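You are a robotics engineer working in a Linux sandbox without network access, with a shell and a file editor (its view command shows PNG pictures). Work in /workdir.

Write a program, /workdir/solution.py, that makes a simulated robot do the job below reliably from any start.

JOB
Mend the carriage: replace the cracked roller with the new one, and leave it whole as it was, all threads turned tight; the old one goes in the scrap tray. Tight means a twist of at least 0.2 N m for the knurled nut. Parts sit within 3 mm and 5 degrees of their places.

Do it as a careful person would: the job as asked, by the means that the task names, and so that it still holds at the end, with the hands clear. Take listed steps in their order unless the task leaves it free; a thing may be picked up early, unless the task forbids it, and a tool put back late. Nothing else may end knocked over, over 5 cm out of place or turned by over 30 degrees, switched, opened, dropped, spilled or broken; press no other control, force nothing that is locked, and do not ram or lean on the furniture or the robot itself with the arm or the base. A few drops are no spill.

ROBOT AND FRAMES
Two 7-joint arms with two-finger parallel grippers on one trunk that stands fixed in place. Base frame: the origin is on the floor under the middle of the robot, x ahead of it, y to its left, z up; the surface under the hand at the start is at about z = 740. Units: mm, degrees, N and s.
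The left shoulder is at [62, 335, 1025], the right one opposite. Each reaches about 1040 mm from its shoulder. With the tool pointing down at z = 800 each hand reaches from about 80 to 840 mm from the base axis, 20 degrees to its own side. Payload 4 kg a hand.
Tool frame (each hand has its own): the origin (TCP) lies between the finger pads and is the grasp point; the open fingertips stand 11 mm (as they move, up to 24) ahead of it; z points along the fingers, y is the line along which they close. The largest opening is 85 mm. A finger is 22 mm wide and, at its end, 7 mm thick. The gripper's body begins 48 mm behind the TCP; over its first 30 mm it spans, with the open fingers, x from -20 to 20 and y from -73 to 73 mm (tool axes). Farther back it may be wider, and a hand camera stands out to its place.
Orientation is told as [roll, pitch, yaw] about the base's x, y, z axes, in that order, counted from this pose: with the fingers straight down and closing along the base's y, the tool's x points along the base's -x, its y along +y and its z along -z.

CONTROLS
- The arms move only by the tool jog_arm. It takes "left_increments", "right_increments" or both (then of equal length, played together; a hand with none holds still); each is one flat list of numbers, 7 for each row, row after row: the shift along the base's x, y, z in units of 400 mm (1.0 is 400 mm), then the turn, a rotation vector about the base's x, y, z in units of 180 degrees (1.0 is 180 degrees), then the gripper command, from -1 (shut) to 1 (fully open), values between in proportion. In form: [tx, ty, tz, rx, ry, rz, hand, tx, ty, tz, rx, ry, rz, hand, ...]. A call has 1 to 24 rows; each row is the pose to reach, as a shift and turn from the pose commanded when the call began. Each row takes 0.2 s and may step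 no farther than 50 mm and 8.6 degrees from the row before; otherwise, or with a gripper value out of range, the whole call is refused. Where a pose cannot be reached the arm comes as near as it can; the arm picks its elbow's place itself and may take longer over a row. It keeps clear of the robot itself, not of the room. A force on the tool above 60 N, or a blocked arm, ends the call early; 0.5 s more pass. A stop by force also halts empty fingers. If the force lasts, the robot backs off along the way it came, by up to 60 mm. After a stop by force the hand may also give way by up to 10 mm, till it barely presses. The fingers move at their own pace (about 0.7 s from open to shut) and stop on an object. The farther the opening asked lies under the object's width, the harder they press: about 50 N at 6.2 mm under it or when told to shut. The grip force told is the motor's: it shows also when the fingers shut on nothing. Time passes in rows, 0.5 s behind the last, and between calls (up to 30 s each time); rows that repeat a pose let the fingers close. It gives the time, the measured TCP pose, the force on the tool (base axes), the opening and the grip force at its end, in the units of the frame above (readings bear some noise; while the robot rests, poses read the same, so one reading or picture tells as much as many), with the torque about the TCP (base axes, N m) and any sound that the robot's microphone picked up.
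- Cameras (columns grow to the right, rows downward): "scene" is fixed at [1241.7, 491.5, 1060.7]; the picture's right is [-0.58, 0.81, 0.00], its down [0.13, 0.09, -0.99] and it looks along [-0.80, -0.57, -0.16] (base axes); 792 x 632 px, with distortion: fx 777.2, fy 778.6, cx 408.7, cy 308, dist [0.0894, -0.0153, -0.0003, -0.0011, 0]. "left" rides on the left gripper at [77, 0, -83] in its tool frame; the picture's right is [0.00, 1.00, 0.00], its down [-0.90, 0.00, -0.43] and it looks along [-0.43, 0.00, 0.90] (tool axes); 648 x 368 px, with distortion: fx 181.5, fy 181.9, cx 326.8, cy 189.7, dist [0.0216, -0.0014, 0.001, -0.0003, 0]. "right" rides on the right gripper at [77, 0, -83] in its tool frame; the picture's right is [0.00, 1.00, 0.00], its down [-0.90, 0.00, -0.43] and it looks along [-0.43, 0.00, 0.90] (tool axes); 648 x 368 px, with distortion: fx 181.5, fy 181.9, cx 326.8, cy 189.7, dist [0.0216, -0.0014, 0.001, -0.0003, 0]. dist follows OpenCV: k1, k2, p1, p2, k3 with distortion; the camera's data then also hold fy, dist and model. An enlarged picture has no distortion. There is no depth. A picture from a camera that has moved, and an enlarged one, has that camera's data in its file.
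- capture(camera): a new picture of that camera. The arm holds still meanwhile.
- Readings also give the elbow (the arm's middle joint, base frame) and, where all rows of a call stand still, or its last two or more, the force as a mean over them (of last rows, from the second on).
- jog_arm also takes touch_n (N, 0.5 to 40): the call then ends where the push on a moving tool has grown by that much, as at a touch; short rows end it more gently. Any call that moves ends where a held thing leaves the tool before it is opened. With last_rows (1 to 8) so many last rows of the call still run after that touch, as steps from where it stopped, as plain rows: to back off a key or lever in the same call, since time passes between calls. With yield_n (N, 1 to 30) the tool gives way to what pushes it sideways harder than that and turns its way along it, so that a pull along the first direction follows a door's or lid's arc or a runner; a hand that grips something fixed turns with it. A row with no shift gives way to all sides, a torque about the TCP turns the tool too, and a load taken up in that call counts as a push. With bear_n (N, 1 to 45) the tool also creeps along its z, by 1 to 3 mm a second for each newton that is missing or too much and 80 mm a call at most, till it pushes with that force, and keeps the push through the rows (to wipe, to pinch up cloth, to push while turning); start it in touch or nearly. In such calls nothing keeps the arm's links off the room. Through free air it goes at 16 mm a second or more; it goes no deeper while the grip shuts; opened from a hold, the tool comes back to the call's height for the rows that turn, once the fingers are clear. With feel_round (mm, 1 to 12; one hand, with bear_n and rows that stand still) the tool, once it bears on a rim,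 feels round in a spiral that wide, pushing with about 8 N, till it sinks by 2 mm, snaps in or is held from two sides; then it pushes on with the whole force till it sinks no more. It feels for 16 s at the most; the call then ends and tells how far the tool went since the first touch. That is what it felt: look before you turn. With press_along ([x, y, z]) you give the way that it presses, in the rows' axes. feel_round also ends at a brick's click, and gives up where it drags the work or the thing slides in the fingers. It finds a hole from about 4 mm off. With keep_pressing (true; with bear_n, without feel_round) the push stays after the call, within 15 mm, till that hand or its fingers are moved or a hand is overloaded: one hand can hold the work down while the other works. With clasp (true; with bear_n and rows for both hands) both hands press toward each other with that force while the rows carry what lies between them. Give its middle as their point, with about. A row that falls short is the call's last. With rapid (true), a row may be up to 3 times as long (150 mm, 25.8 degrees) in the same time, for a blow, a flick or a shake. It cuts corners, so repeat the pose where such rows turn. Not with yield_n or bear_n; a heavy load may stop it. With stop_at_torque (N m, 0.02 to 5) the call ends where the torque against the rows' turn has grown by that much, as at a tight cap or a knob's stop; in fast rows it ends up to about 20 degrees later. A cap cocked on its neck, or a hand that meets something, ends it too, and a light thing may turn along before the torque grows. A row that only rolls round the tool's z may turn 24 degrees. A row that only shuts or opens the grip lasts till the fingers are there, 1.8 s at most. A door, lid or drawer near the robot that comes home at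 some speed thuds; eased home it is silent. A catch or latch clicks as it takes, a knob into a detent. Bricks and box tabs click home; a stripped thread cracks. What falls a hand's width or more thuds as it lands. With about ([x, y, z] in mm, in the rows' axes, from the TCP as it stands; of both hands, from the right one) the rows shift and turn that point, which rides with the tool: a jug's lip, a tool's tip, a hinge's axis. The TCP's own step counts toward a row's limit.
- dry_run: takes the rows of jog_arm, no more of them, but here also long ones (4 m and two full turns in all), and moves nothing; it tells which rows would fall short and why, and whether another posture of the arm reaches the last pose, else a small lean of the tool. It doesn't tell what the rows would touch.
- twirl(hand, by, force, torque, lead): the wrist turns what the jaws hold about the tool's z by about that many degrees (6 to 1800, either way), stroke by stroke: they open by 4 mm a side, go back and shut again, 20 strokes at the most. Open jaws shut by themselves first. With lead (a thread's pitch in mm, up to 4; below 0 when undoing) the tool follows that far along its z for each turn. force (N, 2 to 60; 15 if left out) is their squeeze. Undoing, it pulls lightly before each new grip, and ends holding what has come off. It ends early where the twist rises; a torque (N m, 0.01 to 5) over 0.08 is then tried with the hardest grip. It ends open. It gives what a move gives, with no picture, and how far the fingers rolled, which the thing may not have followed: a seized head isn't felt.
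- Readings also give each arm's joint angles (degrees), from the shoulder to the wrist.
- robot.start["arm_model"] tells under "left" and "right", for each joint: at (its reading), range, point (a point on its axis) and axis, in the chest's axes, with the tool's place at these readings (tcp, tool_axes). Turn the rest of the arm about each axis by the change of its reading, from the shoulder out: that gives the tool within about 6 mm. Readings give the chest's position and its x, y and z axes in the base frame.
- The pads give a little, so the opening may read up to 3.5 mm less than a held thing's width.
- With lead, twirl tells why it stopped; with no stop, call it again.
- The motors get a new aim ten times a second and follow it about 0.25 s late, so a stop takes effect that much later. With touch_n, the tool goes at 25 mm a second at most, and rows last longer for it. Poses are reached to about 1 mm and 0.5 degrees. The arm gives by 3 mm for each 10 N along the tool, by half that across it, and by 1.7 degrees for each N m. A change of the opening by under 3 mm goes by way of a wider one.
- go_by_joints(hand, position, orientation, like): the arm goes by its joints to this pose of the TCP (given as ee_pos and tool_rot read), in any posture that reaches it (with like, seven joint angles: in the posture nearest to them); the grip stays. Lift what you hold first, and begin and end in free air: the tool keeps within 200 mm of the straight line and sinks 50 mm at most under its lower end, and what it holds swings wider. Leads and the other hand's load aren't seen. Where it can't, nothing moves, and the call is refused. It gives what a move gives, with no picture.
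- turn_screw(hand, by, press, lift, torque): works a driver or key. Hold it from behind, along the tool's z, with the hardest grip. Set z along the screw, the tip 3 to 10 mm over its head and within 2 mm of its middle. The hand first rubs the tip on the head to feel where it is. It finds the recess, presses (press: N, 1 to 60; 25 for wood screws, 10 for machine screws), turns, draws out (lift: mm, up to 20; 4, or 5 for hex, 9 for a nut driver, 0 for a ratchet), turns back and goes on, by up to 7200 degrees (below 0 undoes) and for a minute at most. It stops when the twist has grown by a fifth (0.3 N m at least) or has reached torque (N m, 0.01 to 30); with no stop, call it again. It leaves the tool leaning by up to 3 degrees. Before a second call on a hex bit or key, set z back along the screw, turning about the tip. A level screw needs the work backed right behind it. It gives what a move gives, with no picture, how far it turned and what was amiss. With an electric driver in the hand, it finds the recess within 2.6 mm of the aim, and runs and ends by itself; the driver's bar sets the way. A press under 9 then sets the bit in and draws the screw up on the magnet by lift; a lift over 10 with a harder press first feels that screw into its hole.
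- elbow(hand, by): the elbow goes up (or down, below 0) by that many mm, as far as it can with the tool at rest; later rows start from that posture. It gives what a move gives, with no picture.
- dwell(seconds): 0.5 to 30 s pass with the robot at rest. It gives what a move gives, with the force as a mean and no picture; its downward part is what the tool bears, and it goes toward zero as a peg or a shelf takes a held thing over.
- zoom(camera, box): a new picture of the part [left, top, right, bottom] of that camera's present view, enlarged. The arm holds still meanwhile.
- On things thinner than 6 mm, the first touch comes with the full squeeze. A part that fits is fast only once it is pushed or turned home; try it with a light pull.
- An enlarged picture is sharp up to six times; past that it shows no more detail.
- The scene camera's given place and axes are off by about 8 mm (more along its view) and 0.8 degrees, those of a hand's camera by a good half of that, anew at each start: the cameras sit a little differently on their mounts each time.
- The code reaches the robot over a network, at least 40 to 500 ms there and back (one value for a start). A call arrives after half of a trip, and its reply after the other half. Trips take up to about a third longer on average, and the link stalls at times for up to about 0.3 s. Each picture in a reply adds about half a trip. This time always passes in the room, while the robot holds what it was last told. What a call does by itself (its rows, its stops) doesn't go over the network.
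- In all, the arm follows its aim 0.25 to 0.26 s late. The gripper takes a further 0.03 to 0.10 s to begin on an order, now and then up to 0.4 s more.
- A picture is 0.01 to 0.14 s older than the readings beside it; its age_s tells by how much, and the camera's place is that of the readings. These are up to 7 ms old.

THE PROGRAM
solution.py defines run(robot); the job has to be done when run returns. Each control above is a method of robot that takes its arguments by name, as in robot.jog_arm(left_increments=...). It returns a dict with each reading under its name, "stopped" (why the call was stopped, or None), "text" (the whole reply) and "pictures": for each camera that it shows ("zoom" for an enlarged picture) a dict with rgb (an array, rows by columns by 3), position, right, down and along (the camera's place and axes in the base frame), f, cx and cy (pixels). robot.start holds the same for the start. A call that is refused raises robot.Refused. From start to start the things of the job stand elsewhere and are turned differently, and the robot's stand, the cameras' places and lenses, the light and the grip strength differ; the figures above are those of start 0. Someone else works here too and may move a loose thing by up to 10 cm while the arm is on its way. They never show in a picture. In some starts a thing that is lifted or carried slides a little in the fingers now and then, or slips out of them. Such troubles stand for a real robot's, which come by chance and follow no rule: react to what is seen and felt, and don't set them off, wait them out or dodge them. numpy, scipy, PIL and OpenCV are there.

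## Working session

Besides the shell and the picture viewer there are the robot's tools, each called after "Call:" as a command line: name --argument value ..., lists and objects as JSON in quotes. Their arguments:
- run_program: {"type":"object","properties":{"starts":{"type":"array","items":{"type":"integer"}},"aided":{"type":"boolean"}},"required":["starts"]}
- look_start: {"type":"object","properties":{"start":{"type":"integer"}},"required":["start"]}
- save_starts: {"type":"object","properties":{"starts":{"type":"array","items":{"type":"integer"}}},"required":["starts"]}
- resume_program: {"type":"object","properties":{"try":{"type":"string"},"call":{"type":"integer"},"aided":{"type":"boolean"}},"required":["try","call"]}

Start 0 reads:
clock: 0.0
left_ee_pos: [453.9, 73.6, 1064.0]
left_tool_rot: [0.0, 0.0, 0.0]
left_wrist_force: [-0.2, 1.1, 0.3]
left_ft_torque: [0.04, 0.01, 0.0]
left_gripper_width: 85.2
left_grasp_force: 0.1
left_joint angles: [21.2, 23.4, -18.4, 74.9, 7.3, 82.8, 140.8]
left_elbow: [217.8, 272.8, 1411.3]
right_ee_pos: [465.7, -280.9, 1097.8]
right_tool_rot: [0.0, -0.1, 0.0]
right_wrist_force: [-0.8, 1.2, -0.5]
right_ft_torque: [-0.02, 0.01, 0.01]
right_gripper_width: 85.2
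right_grasp_force: 0.0
right_joint angles: [-37.0, 25.8, -69.1, 80.5, 24.0, 89.6, 149.9]
right_elbow: [195.7, -444.5, 1405.5]
chest position: [-0.1, -0.1, 1024.9]
chest axes: [[1.0, 0.0004, 0.0], [-0.0004, 1.0, 0.0], [0.0, 0.0, 1.0]]
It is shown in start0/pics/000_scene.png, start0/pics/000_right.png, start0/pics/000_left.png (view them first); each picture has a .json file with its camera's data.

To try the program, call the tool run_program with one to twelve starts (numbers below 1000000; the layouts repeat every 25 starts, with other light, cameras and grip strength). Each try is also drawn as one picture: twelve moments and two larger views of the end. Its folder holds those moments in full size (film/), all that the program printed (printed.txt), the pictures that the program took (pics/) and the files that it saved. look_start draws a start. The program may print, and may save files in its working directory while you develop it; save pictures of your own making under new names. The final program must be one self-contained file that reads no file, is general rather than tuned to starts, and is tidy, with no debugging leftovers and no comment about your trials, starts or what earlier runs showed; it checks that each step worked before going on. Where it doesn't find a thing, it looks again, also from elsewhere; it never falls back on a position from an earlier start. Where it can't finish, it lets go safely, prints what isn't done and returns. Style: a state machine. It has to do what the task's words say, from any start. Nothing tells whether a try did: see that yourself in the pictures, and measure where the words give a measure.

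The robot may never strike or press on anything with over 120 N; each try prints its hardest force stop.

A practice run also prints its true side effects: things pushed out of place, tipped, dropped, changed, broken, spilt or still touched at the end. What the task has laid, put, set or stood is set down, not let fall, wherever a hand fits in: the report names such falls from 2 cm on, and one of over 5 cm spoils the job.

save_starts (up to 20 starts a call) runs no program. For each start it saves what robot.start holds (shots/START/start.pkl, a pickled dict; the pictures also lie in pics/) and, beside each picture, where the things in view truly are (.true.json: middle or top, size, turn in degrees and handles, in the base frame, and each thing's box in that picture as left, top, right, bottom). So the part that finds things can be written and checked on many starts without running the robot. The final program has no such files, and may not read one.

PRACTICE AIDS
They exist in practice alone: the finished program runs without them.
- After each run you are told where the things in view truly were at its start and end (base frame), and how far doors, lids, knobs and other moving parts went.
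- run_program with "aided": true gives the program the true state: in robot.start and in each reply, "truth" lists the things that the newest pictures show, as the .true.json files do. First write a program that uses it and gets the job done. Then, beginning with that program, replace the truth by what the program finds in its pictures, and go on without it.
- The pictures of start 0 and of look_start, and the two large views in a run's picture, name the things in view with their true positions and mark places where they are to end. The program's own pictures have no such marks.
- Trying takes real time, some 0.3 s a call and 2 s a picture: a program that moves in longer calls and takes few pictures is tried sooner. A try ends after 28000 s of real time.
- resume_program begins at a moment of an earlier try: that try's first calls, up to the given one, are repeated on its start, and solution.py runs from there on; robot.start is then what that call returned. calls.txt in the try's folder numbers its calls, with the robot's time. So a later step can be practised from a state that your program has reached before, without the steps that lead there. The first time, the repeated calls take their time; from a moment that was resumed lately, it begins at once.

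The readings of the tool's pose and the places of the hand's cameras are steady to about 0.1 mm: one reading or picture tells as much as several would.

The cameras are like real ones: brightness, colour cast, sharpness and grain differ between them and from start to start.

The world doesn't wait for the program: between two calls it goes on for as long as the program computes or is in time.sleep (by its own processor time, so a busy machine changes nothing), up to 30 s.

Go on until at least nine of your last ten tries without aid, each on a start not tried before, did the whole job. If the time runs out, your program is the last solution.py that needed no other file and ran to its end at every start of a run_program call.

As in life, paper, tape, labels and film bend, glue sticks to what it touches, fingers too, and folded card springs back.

```bash
cd /workdir; ls -laR . | head -50; cat start0/pics/*.json; nproc; python3 -c "import cv2,scipy,numpy;print(cv2.__version__,scipy.__version__,numpy.__version__)"
```

```text
.:
total 16
drwxr-xr-x  4 agent agent 4096 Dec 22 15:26 .
drwxr-xr-x 22 root  root  4096 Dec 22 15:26 ..
drwxr-xr-x  2 agent agent 4096 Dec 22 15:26 pics
drwxr-xr-x  3 agent agent 4096 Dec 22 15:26 start0

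./pics:
total 8
drwxr-xr-x 2 agent agent 4096 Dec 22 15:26 .
drwxr-xr-x 4 agent agent 4096 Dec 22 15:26 ..

./start0:
total 12
drwxr-xr-x 3 agent agent 4096 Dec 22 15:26 .
drwxr-xr-x 4 agent agent 4096 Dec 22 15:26 ..
drwxr-xr-x 2 agent agent 4096 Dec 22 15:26 pics

./start0/pics:
total 1176
drwxr-xr-x 2 agent agent   4096 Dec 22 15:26 .
drwxr-xr-x 3 agent agent   4096 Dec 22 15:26 ..
-rw-r--r-- 1 agent agent    272 Jan  1  1970 000_left.json
-rw-r--r-- 1 agent agent 303473 Jan  1  1970 000_left.png
-rw-r--r-- 1 agent agent    273 Jan  1  1970 000_right.json
-rw-r--r-- 1 agent agent 275113 Jan  1  1970 000_right.png
-rw-r--r-- 1 agent agent    277 Jan  1  1970 000_scene.json
-rw-r--r-- 1 agent agent 594764 Jan  1  1970 000_scene.png
{"position": [377.4, 73.8, 1146.3], "right": [-0.0003, 1.0, -0.0008], "down": [0.9034, 0.0006, 0.4287], "along": [0.4287, -0.0006, -0.9034], "f": 181.5, "cx": 326.8, "cy": 189.7, "fy": 181.9, "dist": [0.0216, -0.0014, 0.001, -0.0003, 0], "model": "radial", "age_s": 0.096}{"position": [388.8, -280.9, 1181.1], "right": [0.0005, 1.0, 0.0001], "down": [0.9027, -0.0005, 0.4302], "along": [0.4302, -0.0001, -0.9027], "f": 181.5, "cx": 326.8, "cy": 189.7, "fy": 181.9, "dist": [0.0216, -0.0014, 0.001, -0.0003, 0], "model": "radial", "age_s": 0.102}{"position": [1241.7, 491.5, 1060.7], "right": [-0.5818, 0.8133, 0.0], "down": [0.1319, 0.0943, -0.9868], "along": [-0.8026, -0.5741, -0.1621], "f": 777.2, "cx": 408.7, "cy": 308.0, "fy": 778.6, "dist": [0.0894, -0.0153, -0.0003, -0.0011, 0], "model": "radial", "age_s": 0.092}2
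4.12.0 1.16.1 2.3.5
```

View /workdir/start0/pics/000_scene.png

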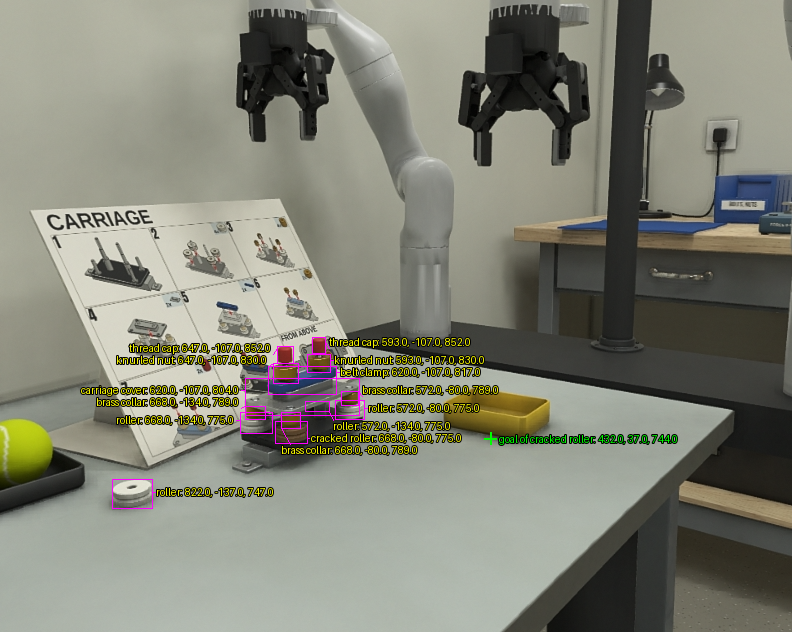

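View /workdir/start0/pics/000_right.png

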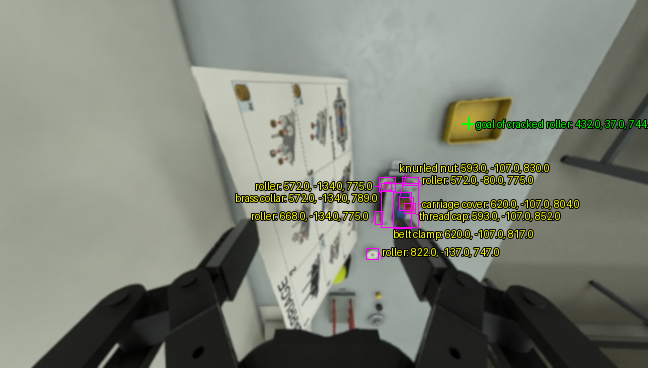

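View /workdir/start0/pics/000_left.png

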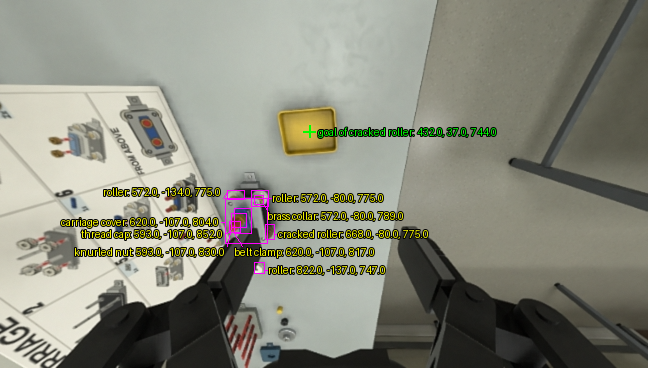

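Call:
save_starts --starts '[0,1,2,3,4,5,6,7,8,9,10,11]'

```text
shots/0: start.pkl, pics/000_scene.true.json, pics/000_right.true.json, pics/000_left.true.json
shots/1: start.pkl, pics/000_scene.true.json, pics/000_right.true.json, pics/000_left.true.json
shots/2: start.pkl, pics/000_scene.true.json, pics/000_right.true.json, pics/000_left.true.json
shots/3: start.pkl, pics/000_scene.true.json, pics/000_right.true.json, pics/000_left.true.json
shots/4: start.pkl, pics/000_scene.true.json, pics/000_right.true.json, pics/000_left.true.json
shots/5: start.pkl, pics/000_scene.true.json, pics/000_right.true.json, pics/000_left.true.json
shots/6: start.pkl, pics/000_scene.true.json, pics/000_right.true.json, pics/000_left.true.json
shots/7: start.pkl, pics/000_scene.true.json, pics/000_right.true.json, pics/000_left.true.json
shots/8: start.pkl, pics/000_scene.true.json, pics/000_right.true.json, pics/000_left.true.json
shots/9: start.pkl, pics/000_scene.true.json, pics/000_right.true.json, pics/000_left.true.json
shots/10: start.pkl, pics/000_scene.true.json, pics/000_right.true.json, pics/000_left.true.json
shots/11: start.pkl, pics/000_scene.true.json, pics/000_right.true.json, pics/000_left.true.json
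```

```bash
cd /workdir; ls shots/0/pics; cat shots/0/pics/000_scene.true.json; echo; python3 -c "
import pickle
s=pickle.load(open('shots/0/start.pkl','rb'))
for k,v in s.items():
    if k!='pictures': print(k,repr(v))
for k,v in s['pictures'].items(): print(k,{a:(b if a!='rgb' else b.shape) for a,b in v.items()})
"
python3 -c "
from PIL import Image
W=Image.new('RGB',(660*3,527*4))
for i in range(12):
    W.paste(Image.open(f'shots/{i}/pics/000_scene.png').resize((660,527)),((i%3)*660,(i//3)*527))
W.crop((0,0,1980,1054)).save('/tmp/a.png');W.crop((0,1054,1980,2108)).save('/tmp/b.png')
"
```

```text
000_left.json
000_left.png
000_left.true.json
000_right.json
000_right.png
000_right.true.json
000_scene.json
000_scene.png
000_scene.true.json
{"time_s": 0.0, "things": [{"name": "roller", "centre": [822.0, -137.0, 747.0], "size": [34.0, 34.0, 14.0], "yaw": -26.0, "tilt": 0, "foot_top_z": [740.0, 754.0], "box": [112, 479, 152, 508]}, {"name": "brass collar", "centre": [668.0, -80.0, 789.0], "size": [20.0, 20.0, 14.0], "yaw": -180.0, "tilt": 0, "foot_top_z": [782.0, 796.0], "box": [281, 412, 300, 428]}, {"name": "roller", "centre": [572.0, -80.0, 775.0], "size": [34.0, 34.0, 14.0], "yaw": -180.0, "tilt": 0, "foot_top_z": [768.0, 782.0], "box": [335, 400, 364, 419]}, {"name": "brass collar", "centre": [572.0, -80.0, 789.0], "size": [20.0, 20.0, 14.0], "yaw": -180.0, "tilt": 0, "foot_top_z": [782.0, 796.0], "box": [341, 391, 358, 405]}, {"name": "roller", "centre": [668.0, -134.0, 775.0], "size": [34.0, 34.0, 14.0], "yaw": -180.0, "tilt": 0, "foot_top_z": [768.0, 782.0], "box": [240, 412, 272, 433]}, {"name": "brass collar", "centre": [668.0, -134.0, 789.0], "size": [20.0, 20.0, 14.0], "yaw": -180.0, "tilt": 0, "foot_top_z": [782.0, 796.0], "box": [245, 406, 265, 419]}, {"name":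 "roller", "centre": [572.0, -134.0, 775.0], "size": [34.0, 34.0, 14.0], "yaw": -180.0, "tilt": 0, "foot_top_z": [768.0, 782.0], "box": [305, 401, 329, 411]}, {"name": "brass collar", "centre": [572.0, -134.0, 789.0], "size": [20.0, 20.0, 14.0], "yaw": -180.0, "tilt": 0, "foot_top_z": [782.0, 796.0]}, {"name": "carriage cover", "centre": [620.0, -107.0, 804.0], "size": [120.0, 70.0, 16.0], "yaw": -180.0, "tilt": 0, "foot_top_z": [796.0, 812.0], "box": [245, 378, 359, 415]}, {"name": "belt clamp", "centre": [620.0, -107.0, 817.0], "size": [92.0, 22.0, 10.0], "yaw": -180.0, "tilt": 0, "foot_top_z": [812.0, 822.0], "box": [268, 366, 336, 394]}, {"name": "knurled nut", "centre": [647.0, -107.0, 830.0], "size": [26.0, 26.0, 16.0], "yaw": -180.0, "tilt": 0, "foot_top_z": [822.0, 838.0], "box": [273, 363, 298, 383]}, {"name": "thread cap", "centre": [647.0, -107.0, 852.0], "size": [16.0, 16.0, 16.0], "yaw": -180.0, "tilt": 0, "foot_top_z": [844.0, 860.0], "box": [277, 346, 293, 363]}, {"name": "knurled nut", "centre": [593.0, -107.0, 830.0], "size": [26.0, 26.0, 16.0], "yaw": -180.0, "tilt": 0, "foot_top_z": [822.0, 838.0], "box": [307, 354, 330, 372]}, {"name": "thread cap", "centre": [593.0, -107.0, 852.0], "size": [16.0, 16.0, 16.0], "yaw": -180.0, "tilt": 0, "foot_top_z": [844.0, 860.0], "box": [312, 337, 325, 353]}, {"name": "cracked roller", "centre": [668.0, -80.0, 775.0], "size": [34.0, 34.0, 14.0], "yaw": -180.0, "tilt": 0, "foot_top_z": [768.0, 782.0], "box": [275, 421, 307, 443]}, {"name": "scrap tray", "top": [432.0, 37.0, 744.0], "size": [104.0, 79.0], "yaw": -86.0}]}
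stopped None
text 'clock: 0.0\nleft_ee_pos: [453.9, 73.6, 1064.0]\nleft_tool_rot: [0.0, 0.0, 0.0]\nleft_wrist_force: [-0.2, 1.1, 0.3]\nleft_ft_torque: [0.04, 0.01, 0.0]\nleft_gripper_width: 85.2\nleft_grasp_force: 0.1\nleft_joint angles: [21.2, 23.4, -18.4, 74.9, 7.3, 82.8, 140.8]\nleft_elbow: [217.8, 272.8, 1411.3]\nright_ee_pos: [465.7, -280.9, 1097.8]\nright_tool_rot: [0.0, -0.1, 0.0]\nright_wrist_force: [-0.8, 1.2, -0.5]\nright_ft_torque: [-0.02, 0.01, 0.01]\nright_gripper_width: 85.2\nright_grasp_force: 0.0\nright_joint angles: [-37.0, 25.8, -69.1, 80.5, 24.0, 89.6, 149.9]\nright_elbow: [195.7, -444.5, 1405.5]\nchest position: [-0.1, -0.1, 1024.9]\nchest axes: [[1.0, 0.0004, 0.0], [-0.0004, 1.0, 0.0], [0.0, 0.0, 1.0]]'
clock 0.0
left_ee_pos [453.9, 73.6, 1064.0]
left_tool_rot [0.0, 0.0, 0.0]
left_wrist_force [-0.2, 1.1, 0.3]
left_ft_torque [0.04, 0.01, 0.0]
left_gripper_width 85.2
left_grasp_force 0.1
left_joint angles [21.2, 23.4, -18.4, 74.9, 7.3, 82.8, 140.8]
left_elbow [217.8, 272.8, 1411.3]
right_ee_pos [465.7, -280.9, 1097.8]
right_tool_rot [0.0, -0.1, 0.0]
right_wrist_force [-0.8, 1.2, -0.5]
right_ft_torque [-0.02, 0.01, 0.01]
right_gripper_width 85.2
right_grasp_force 0.0
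right_joint angles [-37.0, 25.8, -69.1, 80.5, 24.0, 89.6, 149.9]
right_elbow [195.7, -444.5, 1405.5]
chest position [-0.1, -0.1, 1024.9]
chest axes [[1.0, 0.0004, 0.0], [-0.0004, 1.0, 0.0], [0.0, 0.0, 1.0]]
arm_model {'left': {'at': [21.21, 23.4, -18.44, 74.9, 7.27, 82.84, 140.84], 'range': [[-175.0, 175.0], [-126.0, 126.0], [-175.0, 175.0], [2.0, 145.0], [-175.0, 175.0], [-117.0, 117.0], [-175.0, 175.0]], 'point': [[60.0, 330.0, -128.4], [61.9, 335.0, 0.0], [142.2, 310.7, 193.1], [216.1, 275.5, 386.9], [372.6, 140.0, 361.8], [454.0, 73.5, 348.6], [453.9, 73.4, 181.1]], 'axis': [[0.0, 0.0, -1.0], [0.3618, 0.9323, 0.0], [0.3703, -0.1437, 0.9177], [0.6139, 0.7793, -0.1257], [0.7696, -0.6263, -0.1247], [0.6312, 0.7756, 0.0], [0.0, 0.0, -1.0]], 'slides': [False, False, False, False, False, False, False], 'tcp': [453.9, 73.4, 39.1], 'tool_axes': [[-1.0, -0.0004, 0.0], [-0.0004, 1.0, 0.0], [0.0, 0.0, -1.0]]}, 'right': {'at': [-36.98, 25.76, -69.05, 80.53, 23.96, 89.61, 149.86], 'range': [[-175.0, 175.0], [-126.0, 126.0], [-175.0, 175.0], [2.0, 145.0], [-175.0, 175.0], [-117.0, 117.0], [-175.0, 175.0]], 'point': [[60.0, -330.0, -128.4], [56.8, -334.3, 0.0], [126.0, -394.4, 189.5], [196.1, -444.3, 381.5], [373.5, -334.7, 383.0], [465.0, -281.4, 382.5], [465.2, -281.1, 215.0]], 'axis': [[0.0, 0.0, 1.0], [0.6015, 0.7989, 0.0], [-0.3472, 0.2614, -0.9006], [-0.4569, 0.7915, 0.4059], [-0.8649, -0.5019, 0.0052], [-0.5019, 0.8649, -0.0001], [-0.0015, -0.0007, 1.0]], 'slides': [False, False, False, False, False, False, False], 'tcp': [465.4, -281.0, 73.0], 'tool_axes': [[-1.0, 0.0003, -0.0015], [0.0003, 1.0, 0.0007], [0.0015, 0.0007, -1.0]]}}
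scene {'position': array([1241.7,  491.5, 1060.7]), 'right': array([-0.5818,  0.8133,  0.    ]), 'down': array([ 0.1319,  0.0943, -0.9868]), 'along': array([-0.8026, -0.5741, -0.1621]), 'f': 777.2, 'cx': 408.7, 'cy': 308.0, 'fy': 778.6, 'dist': array([ 0.0894, -0.0153, -0.0003, -0.0011,  0.    ]), 'model': 'radial', 'age_s': 0.092, 'rgb': (632, 792, 3)}
right {'position': array([ 388.8, -280.9, 1181.1]), 'right': array([5.e-04, 1.e+00, 1.e-04]), 'down': array([ 9.027e-01, -5.000e-04,  4.302e-01]), 'along': array([ 4.302e-01, -1.000e-04, -9.027e-01]), 'f': 181.5, 'cx': 326.8, 'cy': 189.7, 'fy': 181.9, 'dist': array([ 0.0216, -0.0014,  0.001 , -0.0003,  0.    ]), 'model': 'radial', 'age_s': 0.102, 'rgb': (368, 648, 3)}
left {'position': array([ 377.4,   73.8, 1146.3]), 'right': array([-3.e-04,  1.e+00, -8.e-04]), 'down': array([9.034e-01, 6.000e-04, 4.287e-01]), 'along': array([ 4.287e-01, -6.000e-04, -9.034e-01]), 'f': 181.5, 'cx': 326.8, 'cy': 189.7, 'fy': 181.9, 'dist': array([ 0.0216, -0.0014,  0.001 , -0.0003,  0.    ]), 'model': 'radial', 'age_s': 0.096, 'rgb': (368, 648, 3)}
```

View /tmp/a.png

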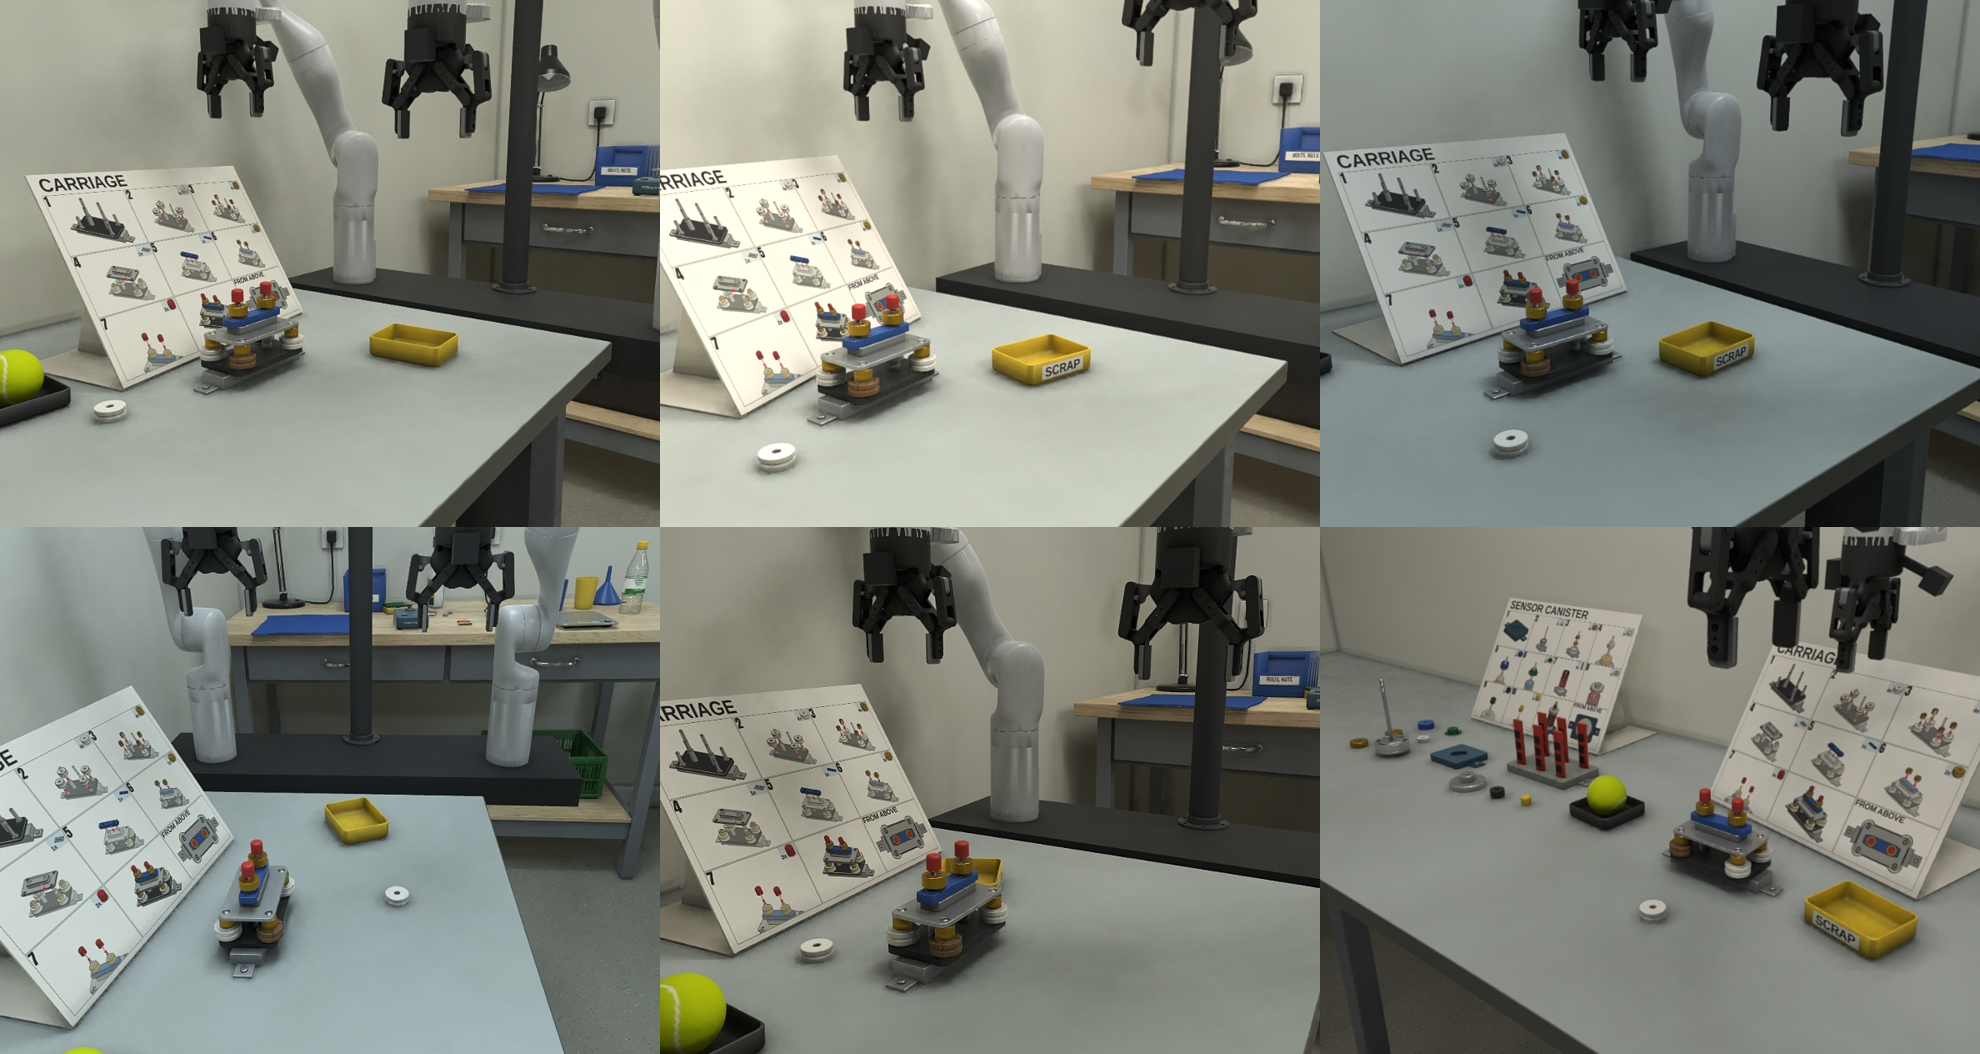

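View /tmp/b.png

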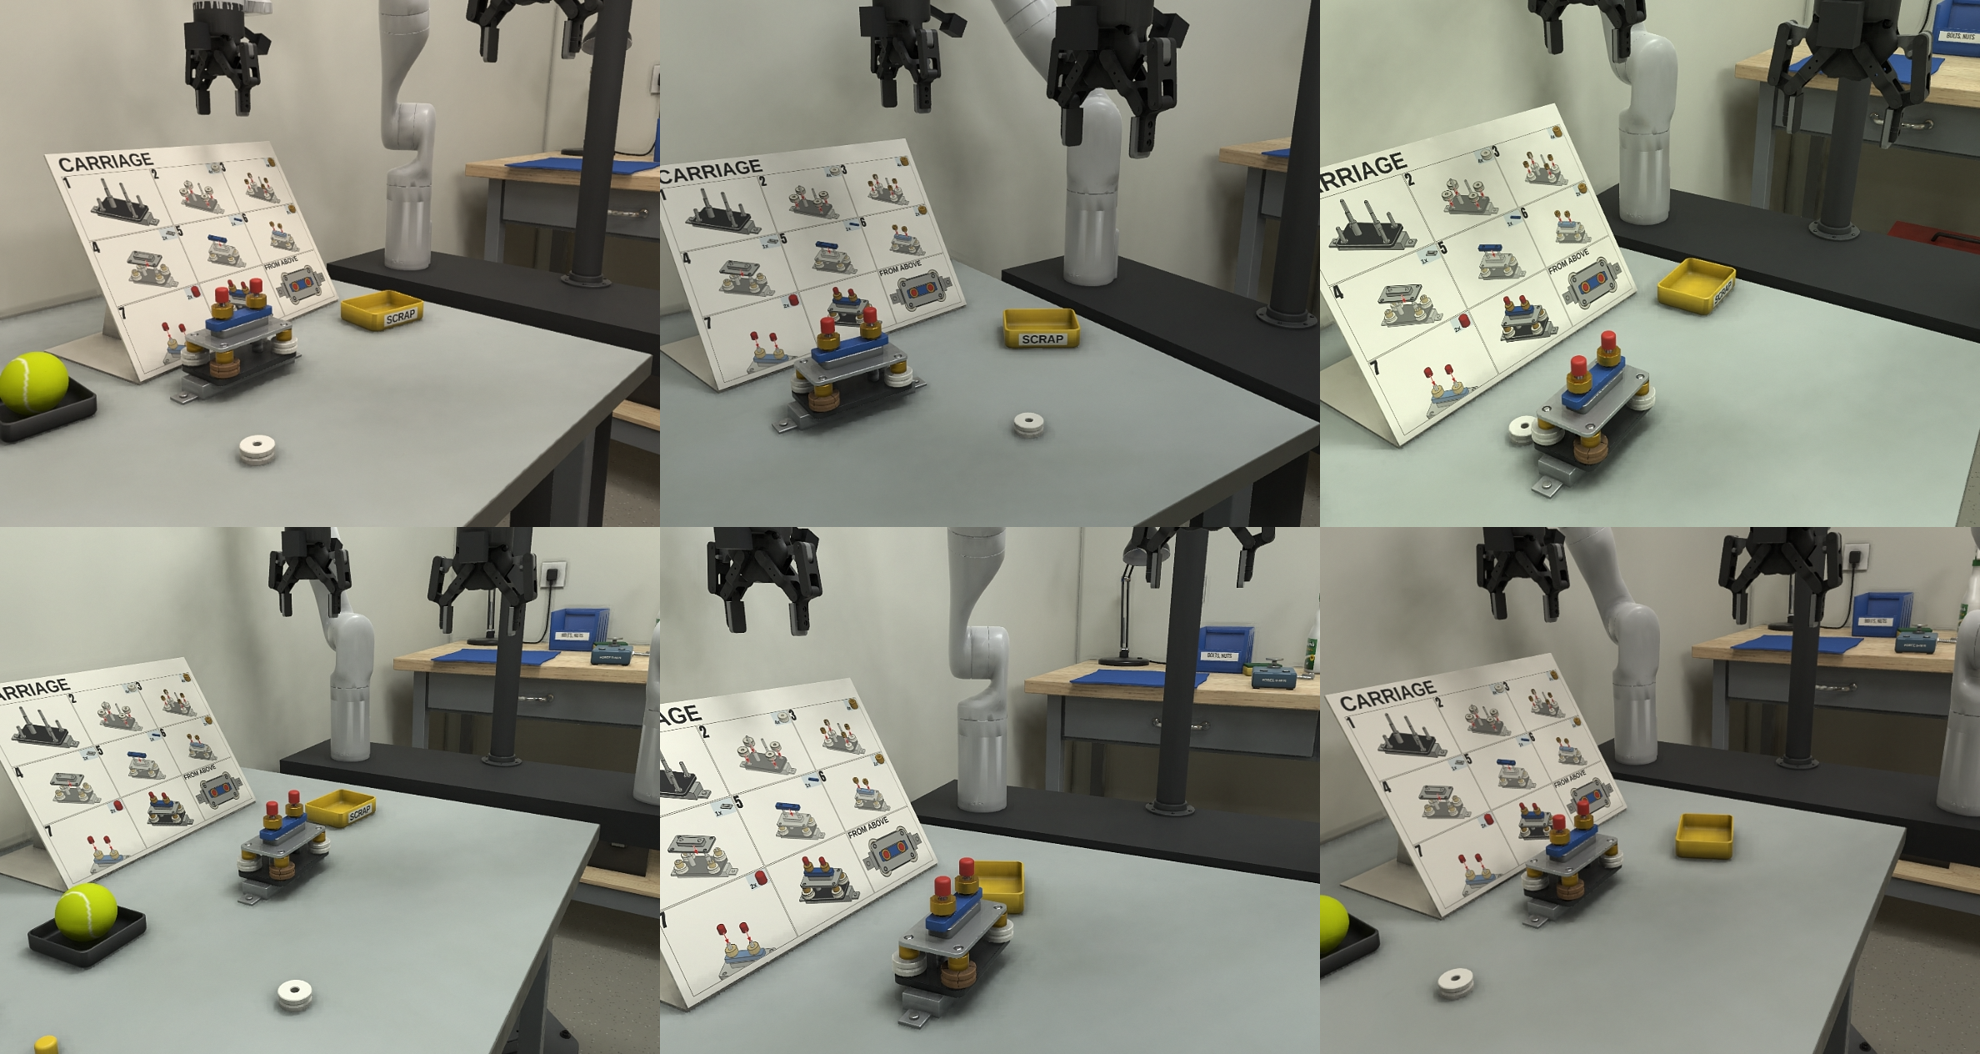

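```bash
cd /workdir; cat > /tmp/tab.py <<'E'
import json,pickle,sys,glob
for i in map(int,sys.argv[1:]):
    T=[]
    for c in ['scene','left','right']:
        for t in json.load(open(f'shots/{i}/pics/000_{c}.true.json'))['things']:
            t=dict(t);t.pop('box',0)
            if t not in T:T.append(t)
    s=pickle.load(open(f'shots/{i}/start.pkl','rb'))
    o=[]
    for t in T:
        p=t.get('centre',t.get('top'))
        if t['name'] in('carriage cover','cracked roller','scrap tray') or p[2]<760 or t['name'] not in ('roller','brass collar','belt clamp','knurled nut','thread cap'): o.append((t['name'][:7],[int(x) for x in p],t['yaw']))
    print(i,sorted(o),'L',s['left_ee_pos'],s['left_tool_rot'],'R',s['right_ee_pos'],s['chest position'])
E
python3 /tmp/tab.py 0 1 2 3 4 5 6 7 8 9 10 11
python3 -c "
from PIL import Image
W=Image.new('RGB',(648*3,368*4))
for i in range(6):
  for j,c in enumerate(['left','right']):
    im=Image.open(f'shots/{i}/pics/000_{c}.png');print(im.size)
    W.paste(im,((i%3)*648,(i//3*2+j)*368))
W.save('/tmp/a.png')
"
```

```text
0 [('carriag', [620, -107, 804], -180.0), ('cracked', [668, -80, 775], -180.0), ('roller', [822, -137, 747], -26.0), ('scrap t', [432, 37, 744], -86.0)] L [453.9, 73.6, 1064.0] [0.0, 0.0, 0.0] R [465.7, -280.9, 1097.8] [-0.1, -0.1, 1024.9]
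1 [('carriag', [670, -107, 804], -180.0), ('cracked', [718, -80, 775], -180.0), ('roller', [846, -64, 747], 114.0), ('scrap t', [480, 4, 744], 164.0)] L [431.3, 159.6, 1139.6] [0.0, 0.0, 0.0] R [447.4, -308.8, 1072.4] [0.1, -0.2, 1024.8]
2 [('carriag', [620, -57, 804], -180.0), ('cracked', [668, -30, 775], -180.0), ('roller', [759, 66, 747], -43.0), ('scrap t', [441, 35, 744], -177.0)] L [424.8, 175.9, 1059.6] [0.0, 0.0, 0.0] R [429.1, -165.1, 1109.8] [0.1, -0.1, 1024.9]
3 [('carriag', [670, -107, 804], -180.0), ('cracked', [718, -80, 775], -180.0), ('roller', [600, 83, 747], 38.0), ('scrap t', [386, 11, 744], -155.0)] L [430.2, 162.2, 1104.2] [0.0, 0.0, 0.1] R [419.9, -187.1, 1125.7] [-0.0, 0.1, 1025.0]
4 [('carriag', [620, -107, 804], -180.0), ('cracked', [668, -80, 775], -180.0), ('roller', [697, -228, 747], -79.0), ('scrap t', [447, -190, 744], -154.0)] L [450.2, 92.8, 1043.6] [0.0, 0.0, 0.0] R [472.4, -268.8, 1057.7] [0.2, 0.0, 1024.9]
5 [('carriag', [620, -57, 804], -180.0), ('cracked', [668, -30, 775], -180.0), ('leaflet', [557, -294, 873], 166.0), ('roller', [620, 89, 747], -63.0), ('scrap t', [406, -47, 744], 166.0)] L [417.1, 193.1, 1128.7] [0.0, 0.0, 0.0] R [504.1, -202.7, 1035.6] [-0.2, -0.0, 1024.6]
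6 [('carriag', [670, -157, 804], -180.0), ('cracked', [718, -130, 775], -180.0), ('roller', [787, -1, 747], -80.0), ('scrap t', [376, -158, 744], 170.0)] L [451.1, 89.5, 1129.8] [0.0, 0.0, 0.0] R [488.7, -393.1, 1061.2] [0.0, -0.0, 1024.9]
7 [('carriag', [620, -157, 804], -180.0), ('cracked', [668, -130, 775], -180.0), ('roller', [486, 18, 747], 72.0), ('scrap t', [306, -176, 744], 145.0)] L [452.3, 84.0, 1077.9] [0.0, 0.0, 0.1] R [453.8, -299.3, 1085.4] [0.2, -0.1, 1024.6]
8 [('carriag', [620, -57, 804], -180.0), ('cracked', [668, -30, 775], -180.0), ('roller', [656, -126, 747], 43.0), ('scrap t', [277, -108, 744], -178.0)] L [444.1, 119.1, 1073.3] [0.0, 0.0, 0.0] R [414.8, -198.8, 1111.9] [-0.0, -0.0, 1024.9]
9 [('carriag', [670, -107, 804], -180.0), ('cracked', [718, -80, 775], -180.0), ('roller', [906, 62, 747], 30.0), ('scrap t', [421, -155, 744], 172.0)] L [451.3, 88.1, 1077.8] [0.0, 0.0, 0.0] R [402.9, -221.7, 1093.4] [-0.1, 0.1, 1024.8]
10 [('carriag', [620, -107, 804], -180.0), ('cracked', [668, -80, 775], -180.0), ('roller', [552, -173, 747], -80.0), ('scrap t', [427, -150, 744], -158.0)] L [369.0, 73.1, 1143.2] [0.0, 0.0, 0.0] R [507.8, -413.6, 1085.3] [0.1, -0.2, 1025.0]
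11 [('carriag', [620, -107, 804], -180.0), ('cracked', [668, -80, 775], -180.0), ('roller', [845, -100, 747], 158.0), ('scrap t', [405, -11, 744], -159.0)] L [449.2, 98.8, 1091.1] [0.0, 0.0, 0.0] R [466.8, -278.9, 1084.4] [0.1, -0.0, 1024.7]
(648, 368)
(648, 368)
(648, 368)
(648, 368)
(648, 368)
(648, 368)
(648, 368)
(648, 368)
(648, 368)
(648, 368)
(648, 368)
(648, 368)
```

View /tmp/a.png

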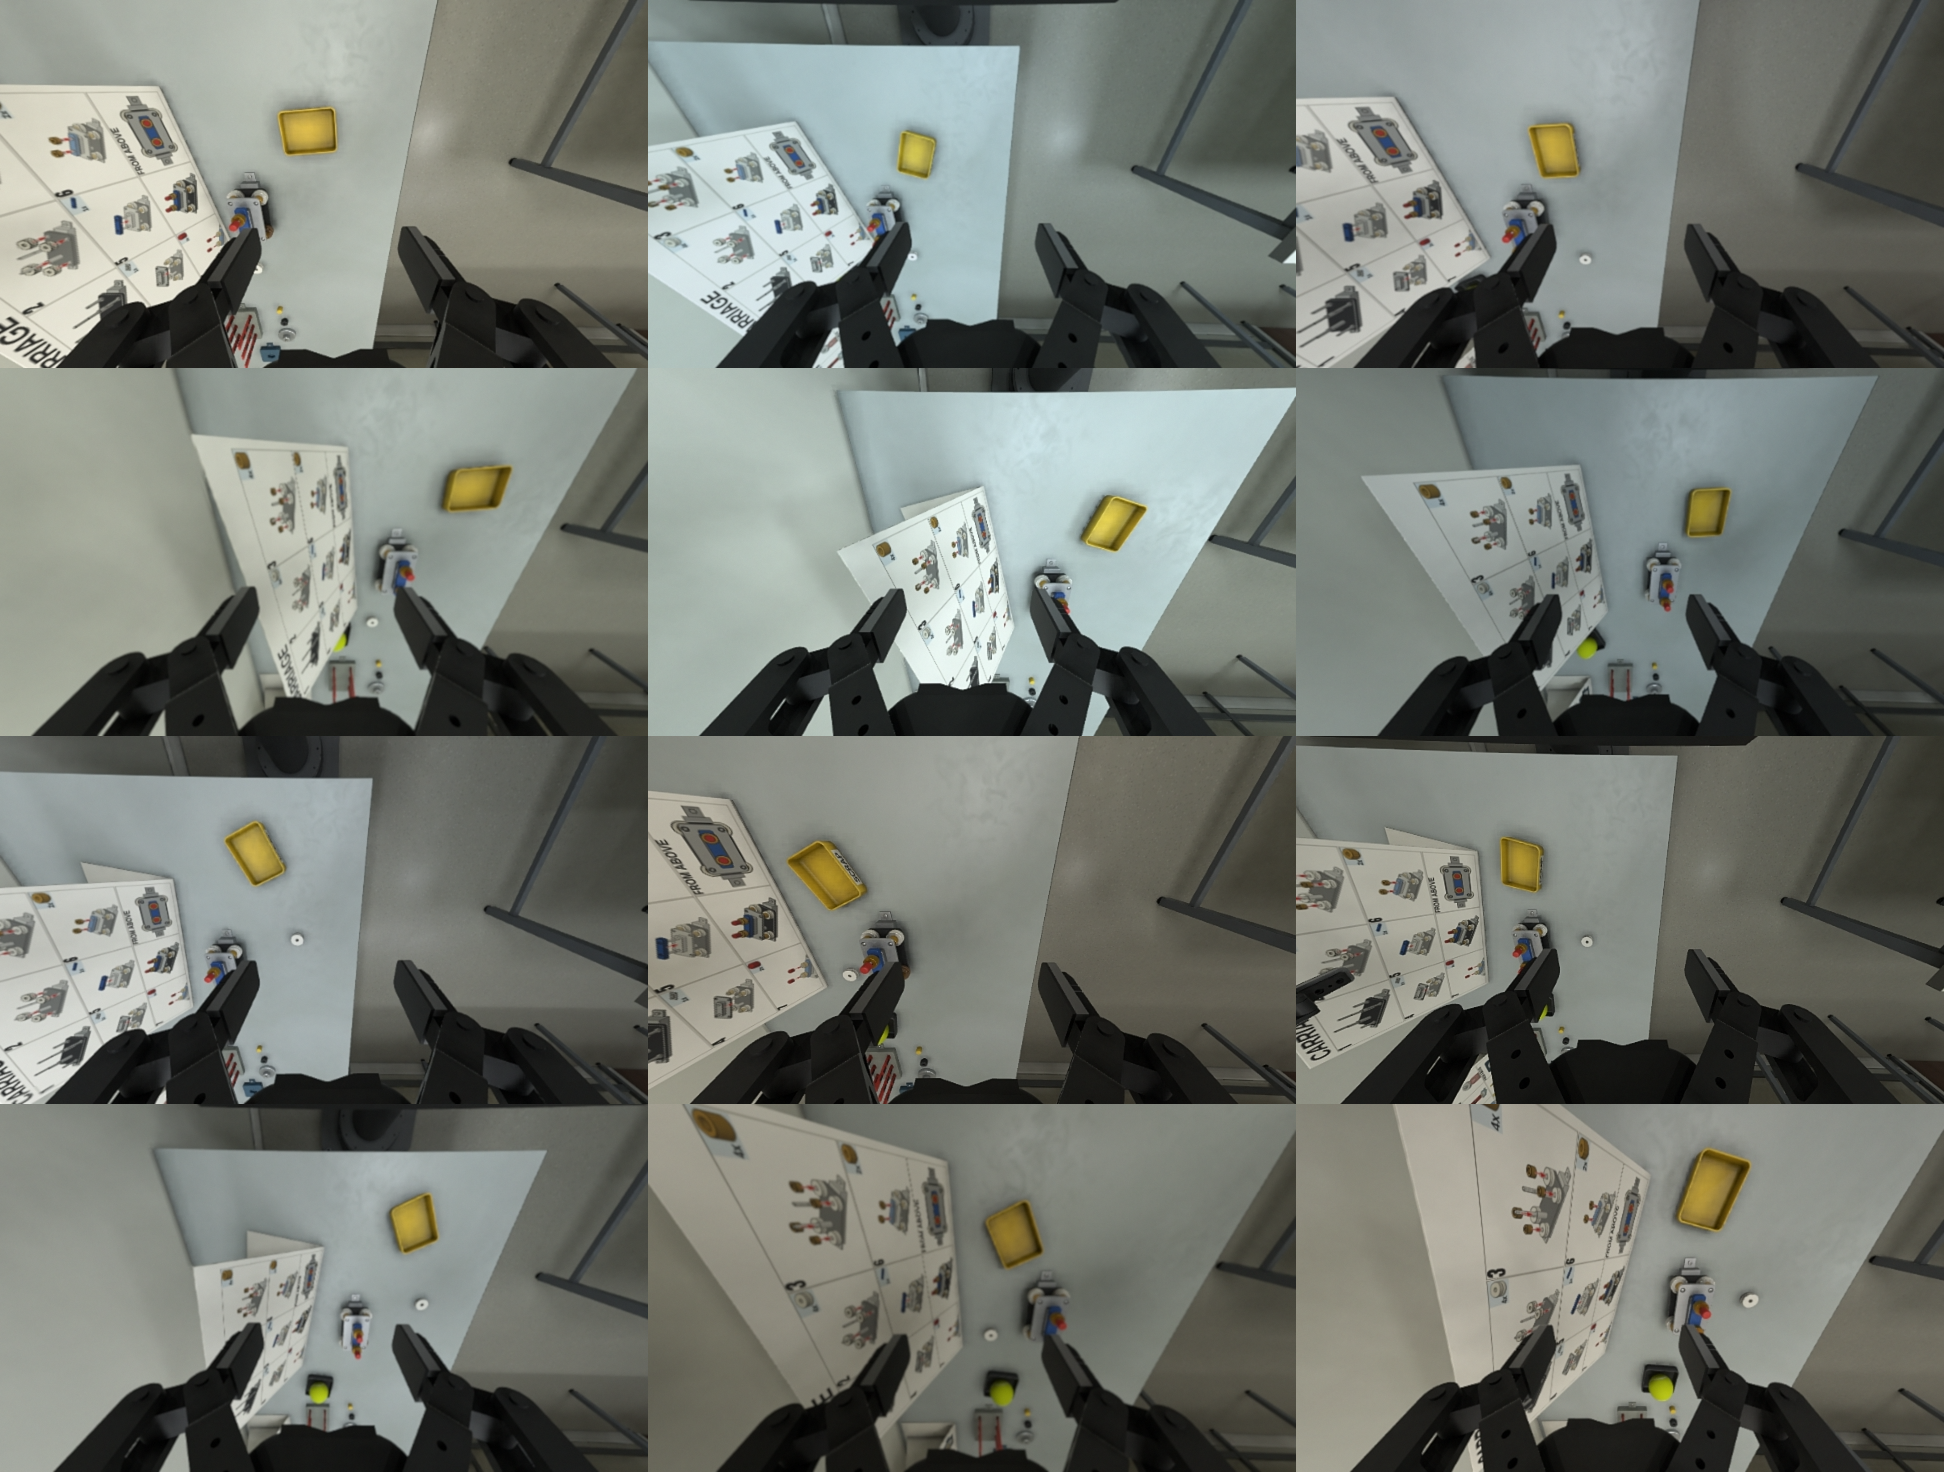

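```bash
mkdir -p /workdir/dev; cd /workdir; cat > dev/base.py <<'E'
import numpy as np, cv2, pickle, time
from scipy.spatial.transform import Rotation as Rot
DOWN=np.diag([-1.,1,-1])
def orient(yaw=0,pitch=0,roll=0): return Rot.from_euler('xyz',[roll,pitch,yaw],degrees=True).as_matrix()@DOWN
class Arm:
    def __init__(s,robot,side):
        s.robot=robot;s.side=side;s.r=robot.start
        s.g=-1 if s.r[side+'_grasp_force']>5 else s.width/42.5-1
        s.g=min(s.g,1)
    pos=property(lambda s:np.array(s.r[s.side+'_ee_pos']))
    R=property(lambda s:Rot.from_euler('xyz',s.r[s.side+'_tool_rot'],degrees=True).as_matrix()@DOWN)
    force=property(lambda s:np.array(s.r[s.side+'_wrist_force']))
    width=property(lambda s:s.r[s.side+'_gripper_width'])
    def show(s,tag=''):
        r=s.r;k=s.side
        extra=[l for l in r['text'].split('\n') if not l.startswith(('left_','right_','chest','clock'))]
        print(tag,'t',r['clock'],r[k+'_ee_pos'],r[k+'_tool_rot'],'F',r[k+'_wrist_force'],'T',r[k+'_ft_torque'],'w',r[k+'_gripper_width'],r[k+'_grasp_force'],r['stopped'],extra)
    def rows(s,rows,**k):
        flat=[]
        for d,rv,g in rows: flat+=[*(np.array(d)/400),*(np.array(rv)/180),g]
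        s.r=s.robot.jog_arm(**{s.side+'_increments':[float(x) for x in flat]},**k);return s.r
    def move(s,p=None,R=None,w=None,step=40,turn=8,**k):
        if w is not None:s.g=w/42.5-1
        p=s.pos if p is None else np.array(p,float);R=s.R if R is None else R
        while True:
            d=p-s.pos;rv=Rot.from_matrix(R@s.R.T).as_rotvec(degrees=True)
            n=int(max(1,np.ceil(np.linalg.norm(d)/step),np.ceil(np.linalg.norm(rv)/turn)))
            s.rows([(d*i/n,rv*i/n,s.g) for i in range(1,min(n,24)+1)],**k)
            if n<=24 or s.r['stopped']:return s.r
    def grip(s,w):
        s.g=w/42.5-1;return s.rows([((0,0,0),(0,0,0),s.g)]*3)
    def zoom(s,p,half):
        c=s.cam()
        d=np.array(p)-c['position'];z=d@c['along'];u=c['cx']+c['f']*(d@c['right'])/z;v=c['cy']+c['f']*(d@c['down'])/z
        h=c['f']*half/z
        return s.robot.zoom(camera=s.side,box=[int(max(0,u-h)),int(max(0,v-h)),int(min(647,u+h)),int(min(367,v+h))])
    def cam(s):
        if not hasattr(s,'c0'):
            r=s.robot.capture(camera=s.side);c=r['pictures'][s.side]
            s.c0=dict(c);s.c0['position']=s.R.T@(c['position']-s.pos)
            for k in('right','down','along'):s.c0[k]=s.R.T@c[k]
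        c=dict(s.c0);c['position']=s.pos+s.R@c['position']
        for k in('right','down','along'):c[k]=s.R@c[k]
        return c
E
cat > dev/e1.py <<'E'
def run(robot):
    print(robot.start['truth'])
    a=Arm(robot,'right')
    for b in ([30,195,300,335],[90,285,360,470],[225,325,385,480]):
        r=robot.zoom(camera='scene',box=b)
        print(r.keys(),r['text']);print({k:(v if k!='rgb' else v.shape) for k,v in r['pictures']['zoom'].items()})
    a.move([620,-107,1050]);a.show();print(a.r.keys(),a.r['pictures'].keys())
    a.move([620,-107,920]);a.show()
    r=a.zoom([620,-107,810],90);print({k:(v if k!='rgb' else v.shape) for k,v in r['pictures']['zoom'].items()})
    a.move(R=orient(-90));a.show();print(a.r['right_joint angles'])
    r=a.zoom([620,-107,810],90)
    r=a.zoom([647,-107,845],25);print({k:(v if k!='rgb' else v.shape) for k,v in r['pictures']['zoom'].items()})
    r=robot.zoom(camera='right',box=[0,0,648,368]);print({k:(v if k!='rgb' else v.shape) for k,v in r['pictures']['zoom'].items()})
    r=robot.zoom(camera='right',box=[200.5,100,450,200]);print({k:(v if k!='rgb' else v.shape) for k,v in r['pictures']['zoom'].items()})
    print(robot.dry_run(right_increments=[.7,.4,-.4,0,0,0,1]))
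    print(robot.dry_run(right_increments=[.1,.1,-.1,0,0,0,1]))
E
cat dev/base.py dev/e1.py > solution.py
```

```text
(no output)
```

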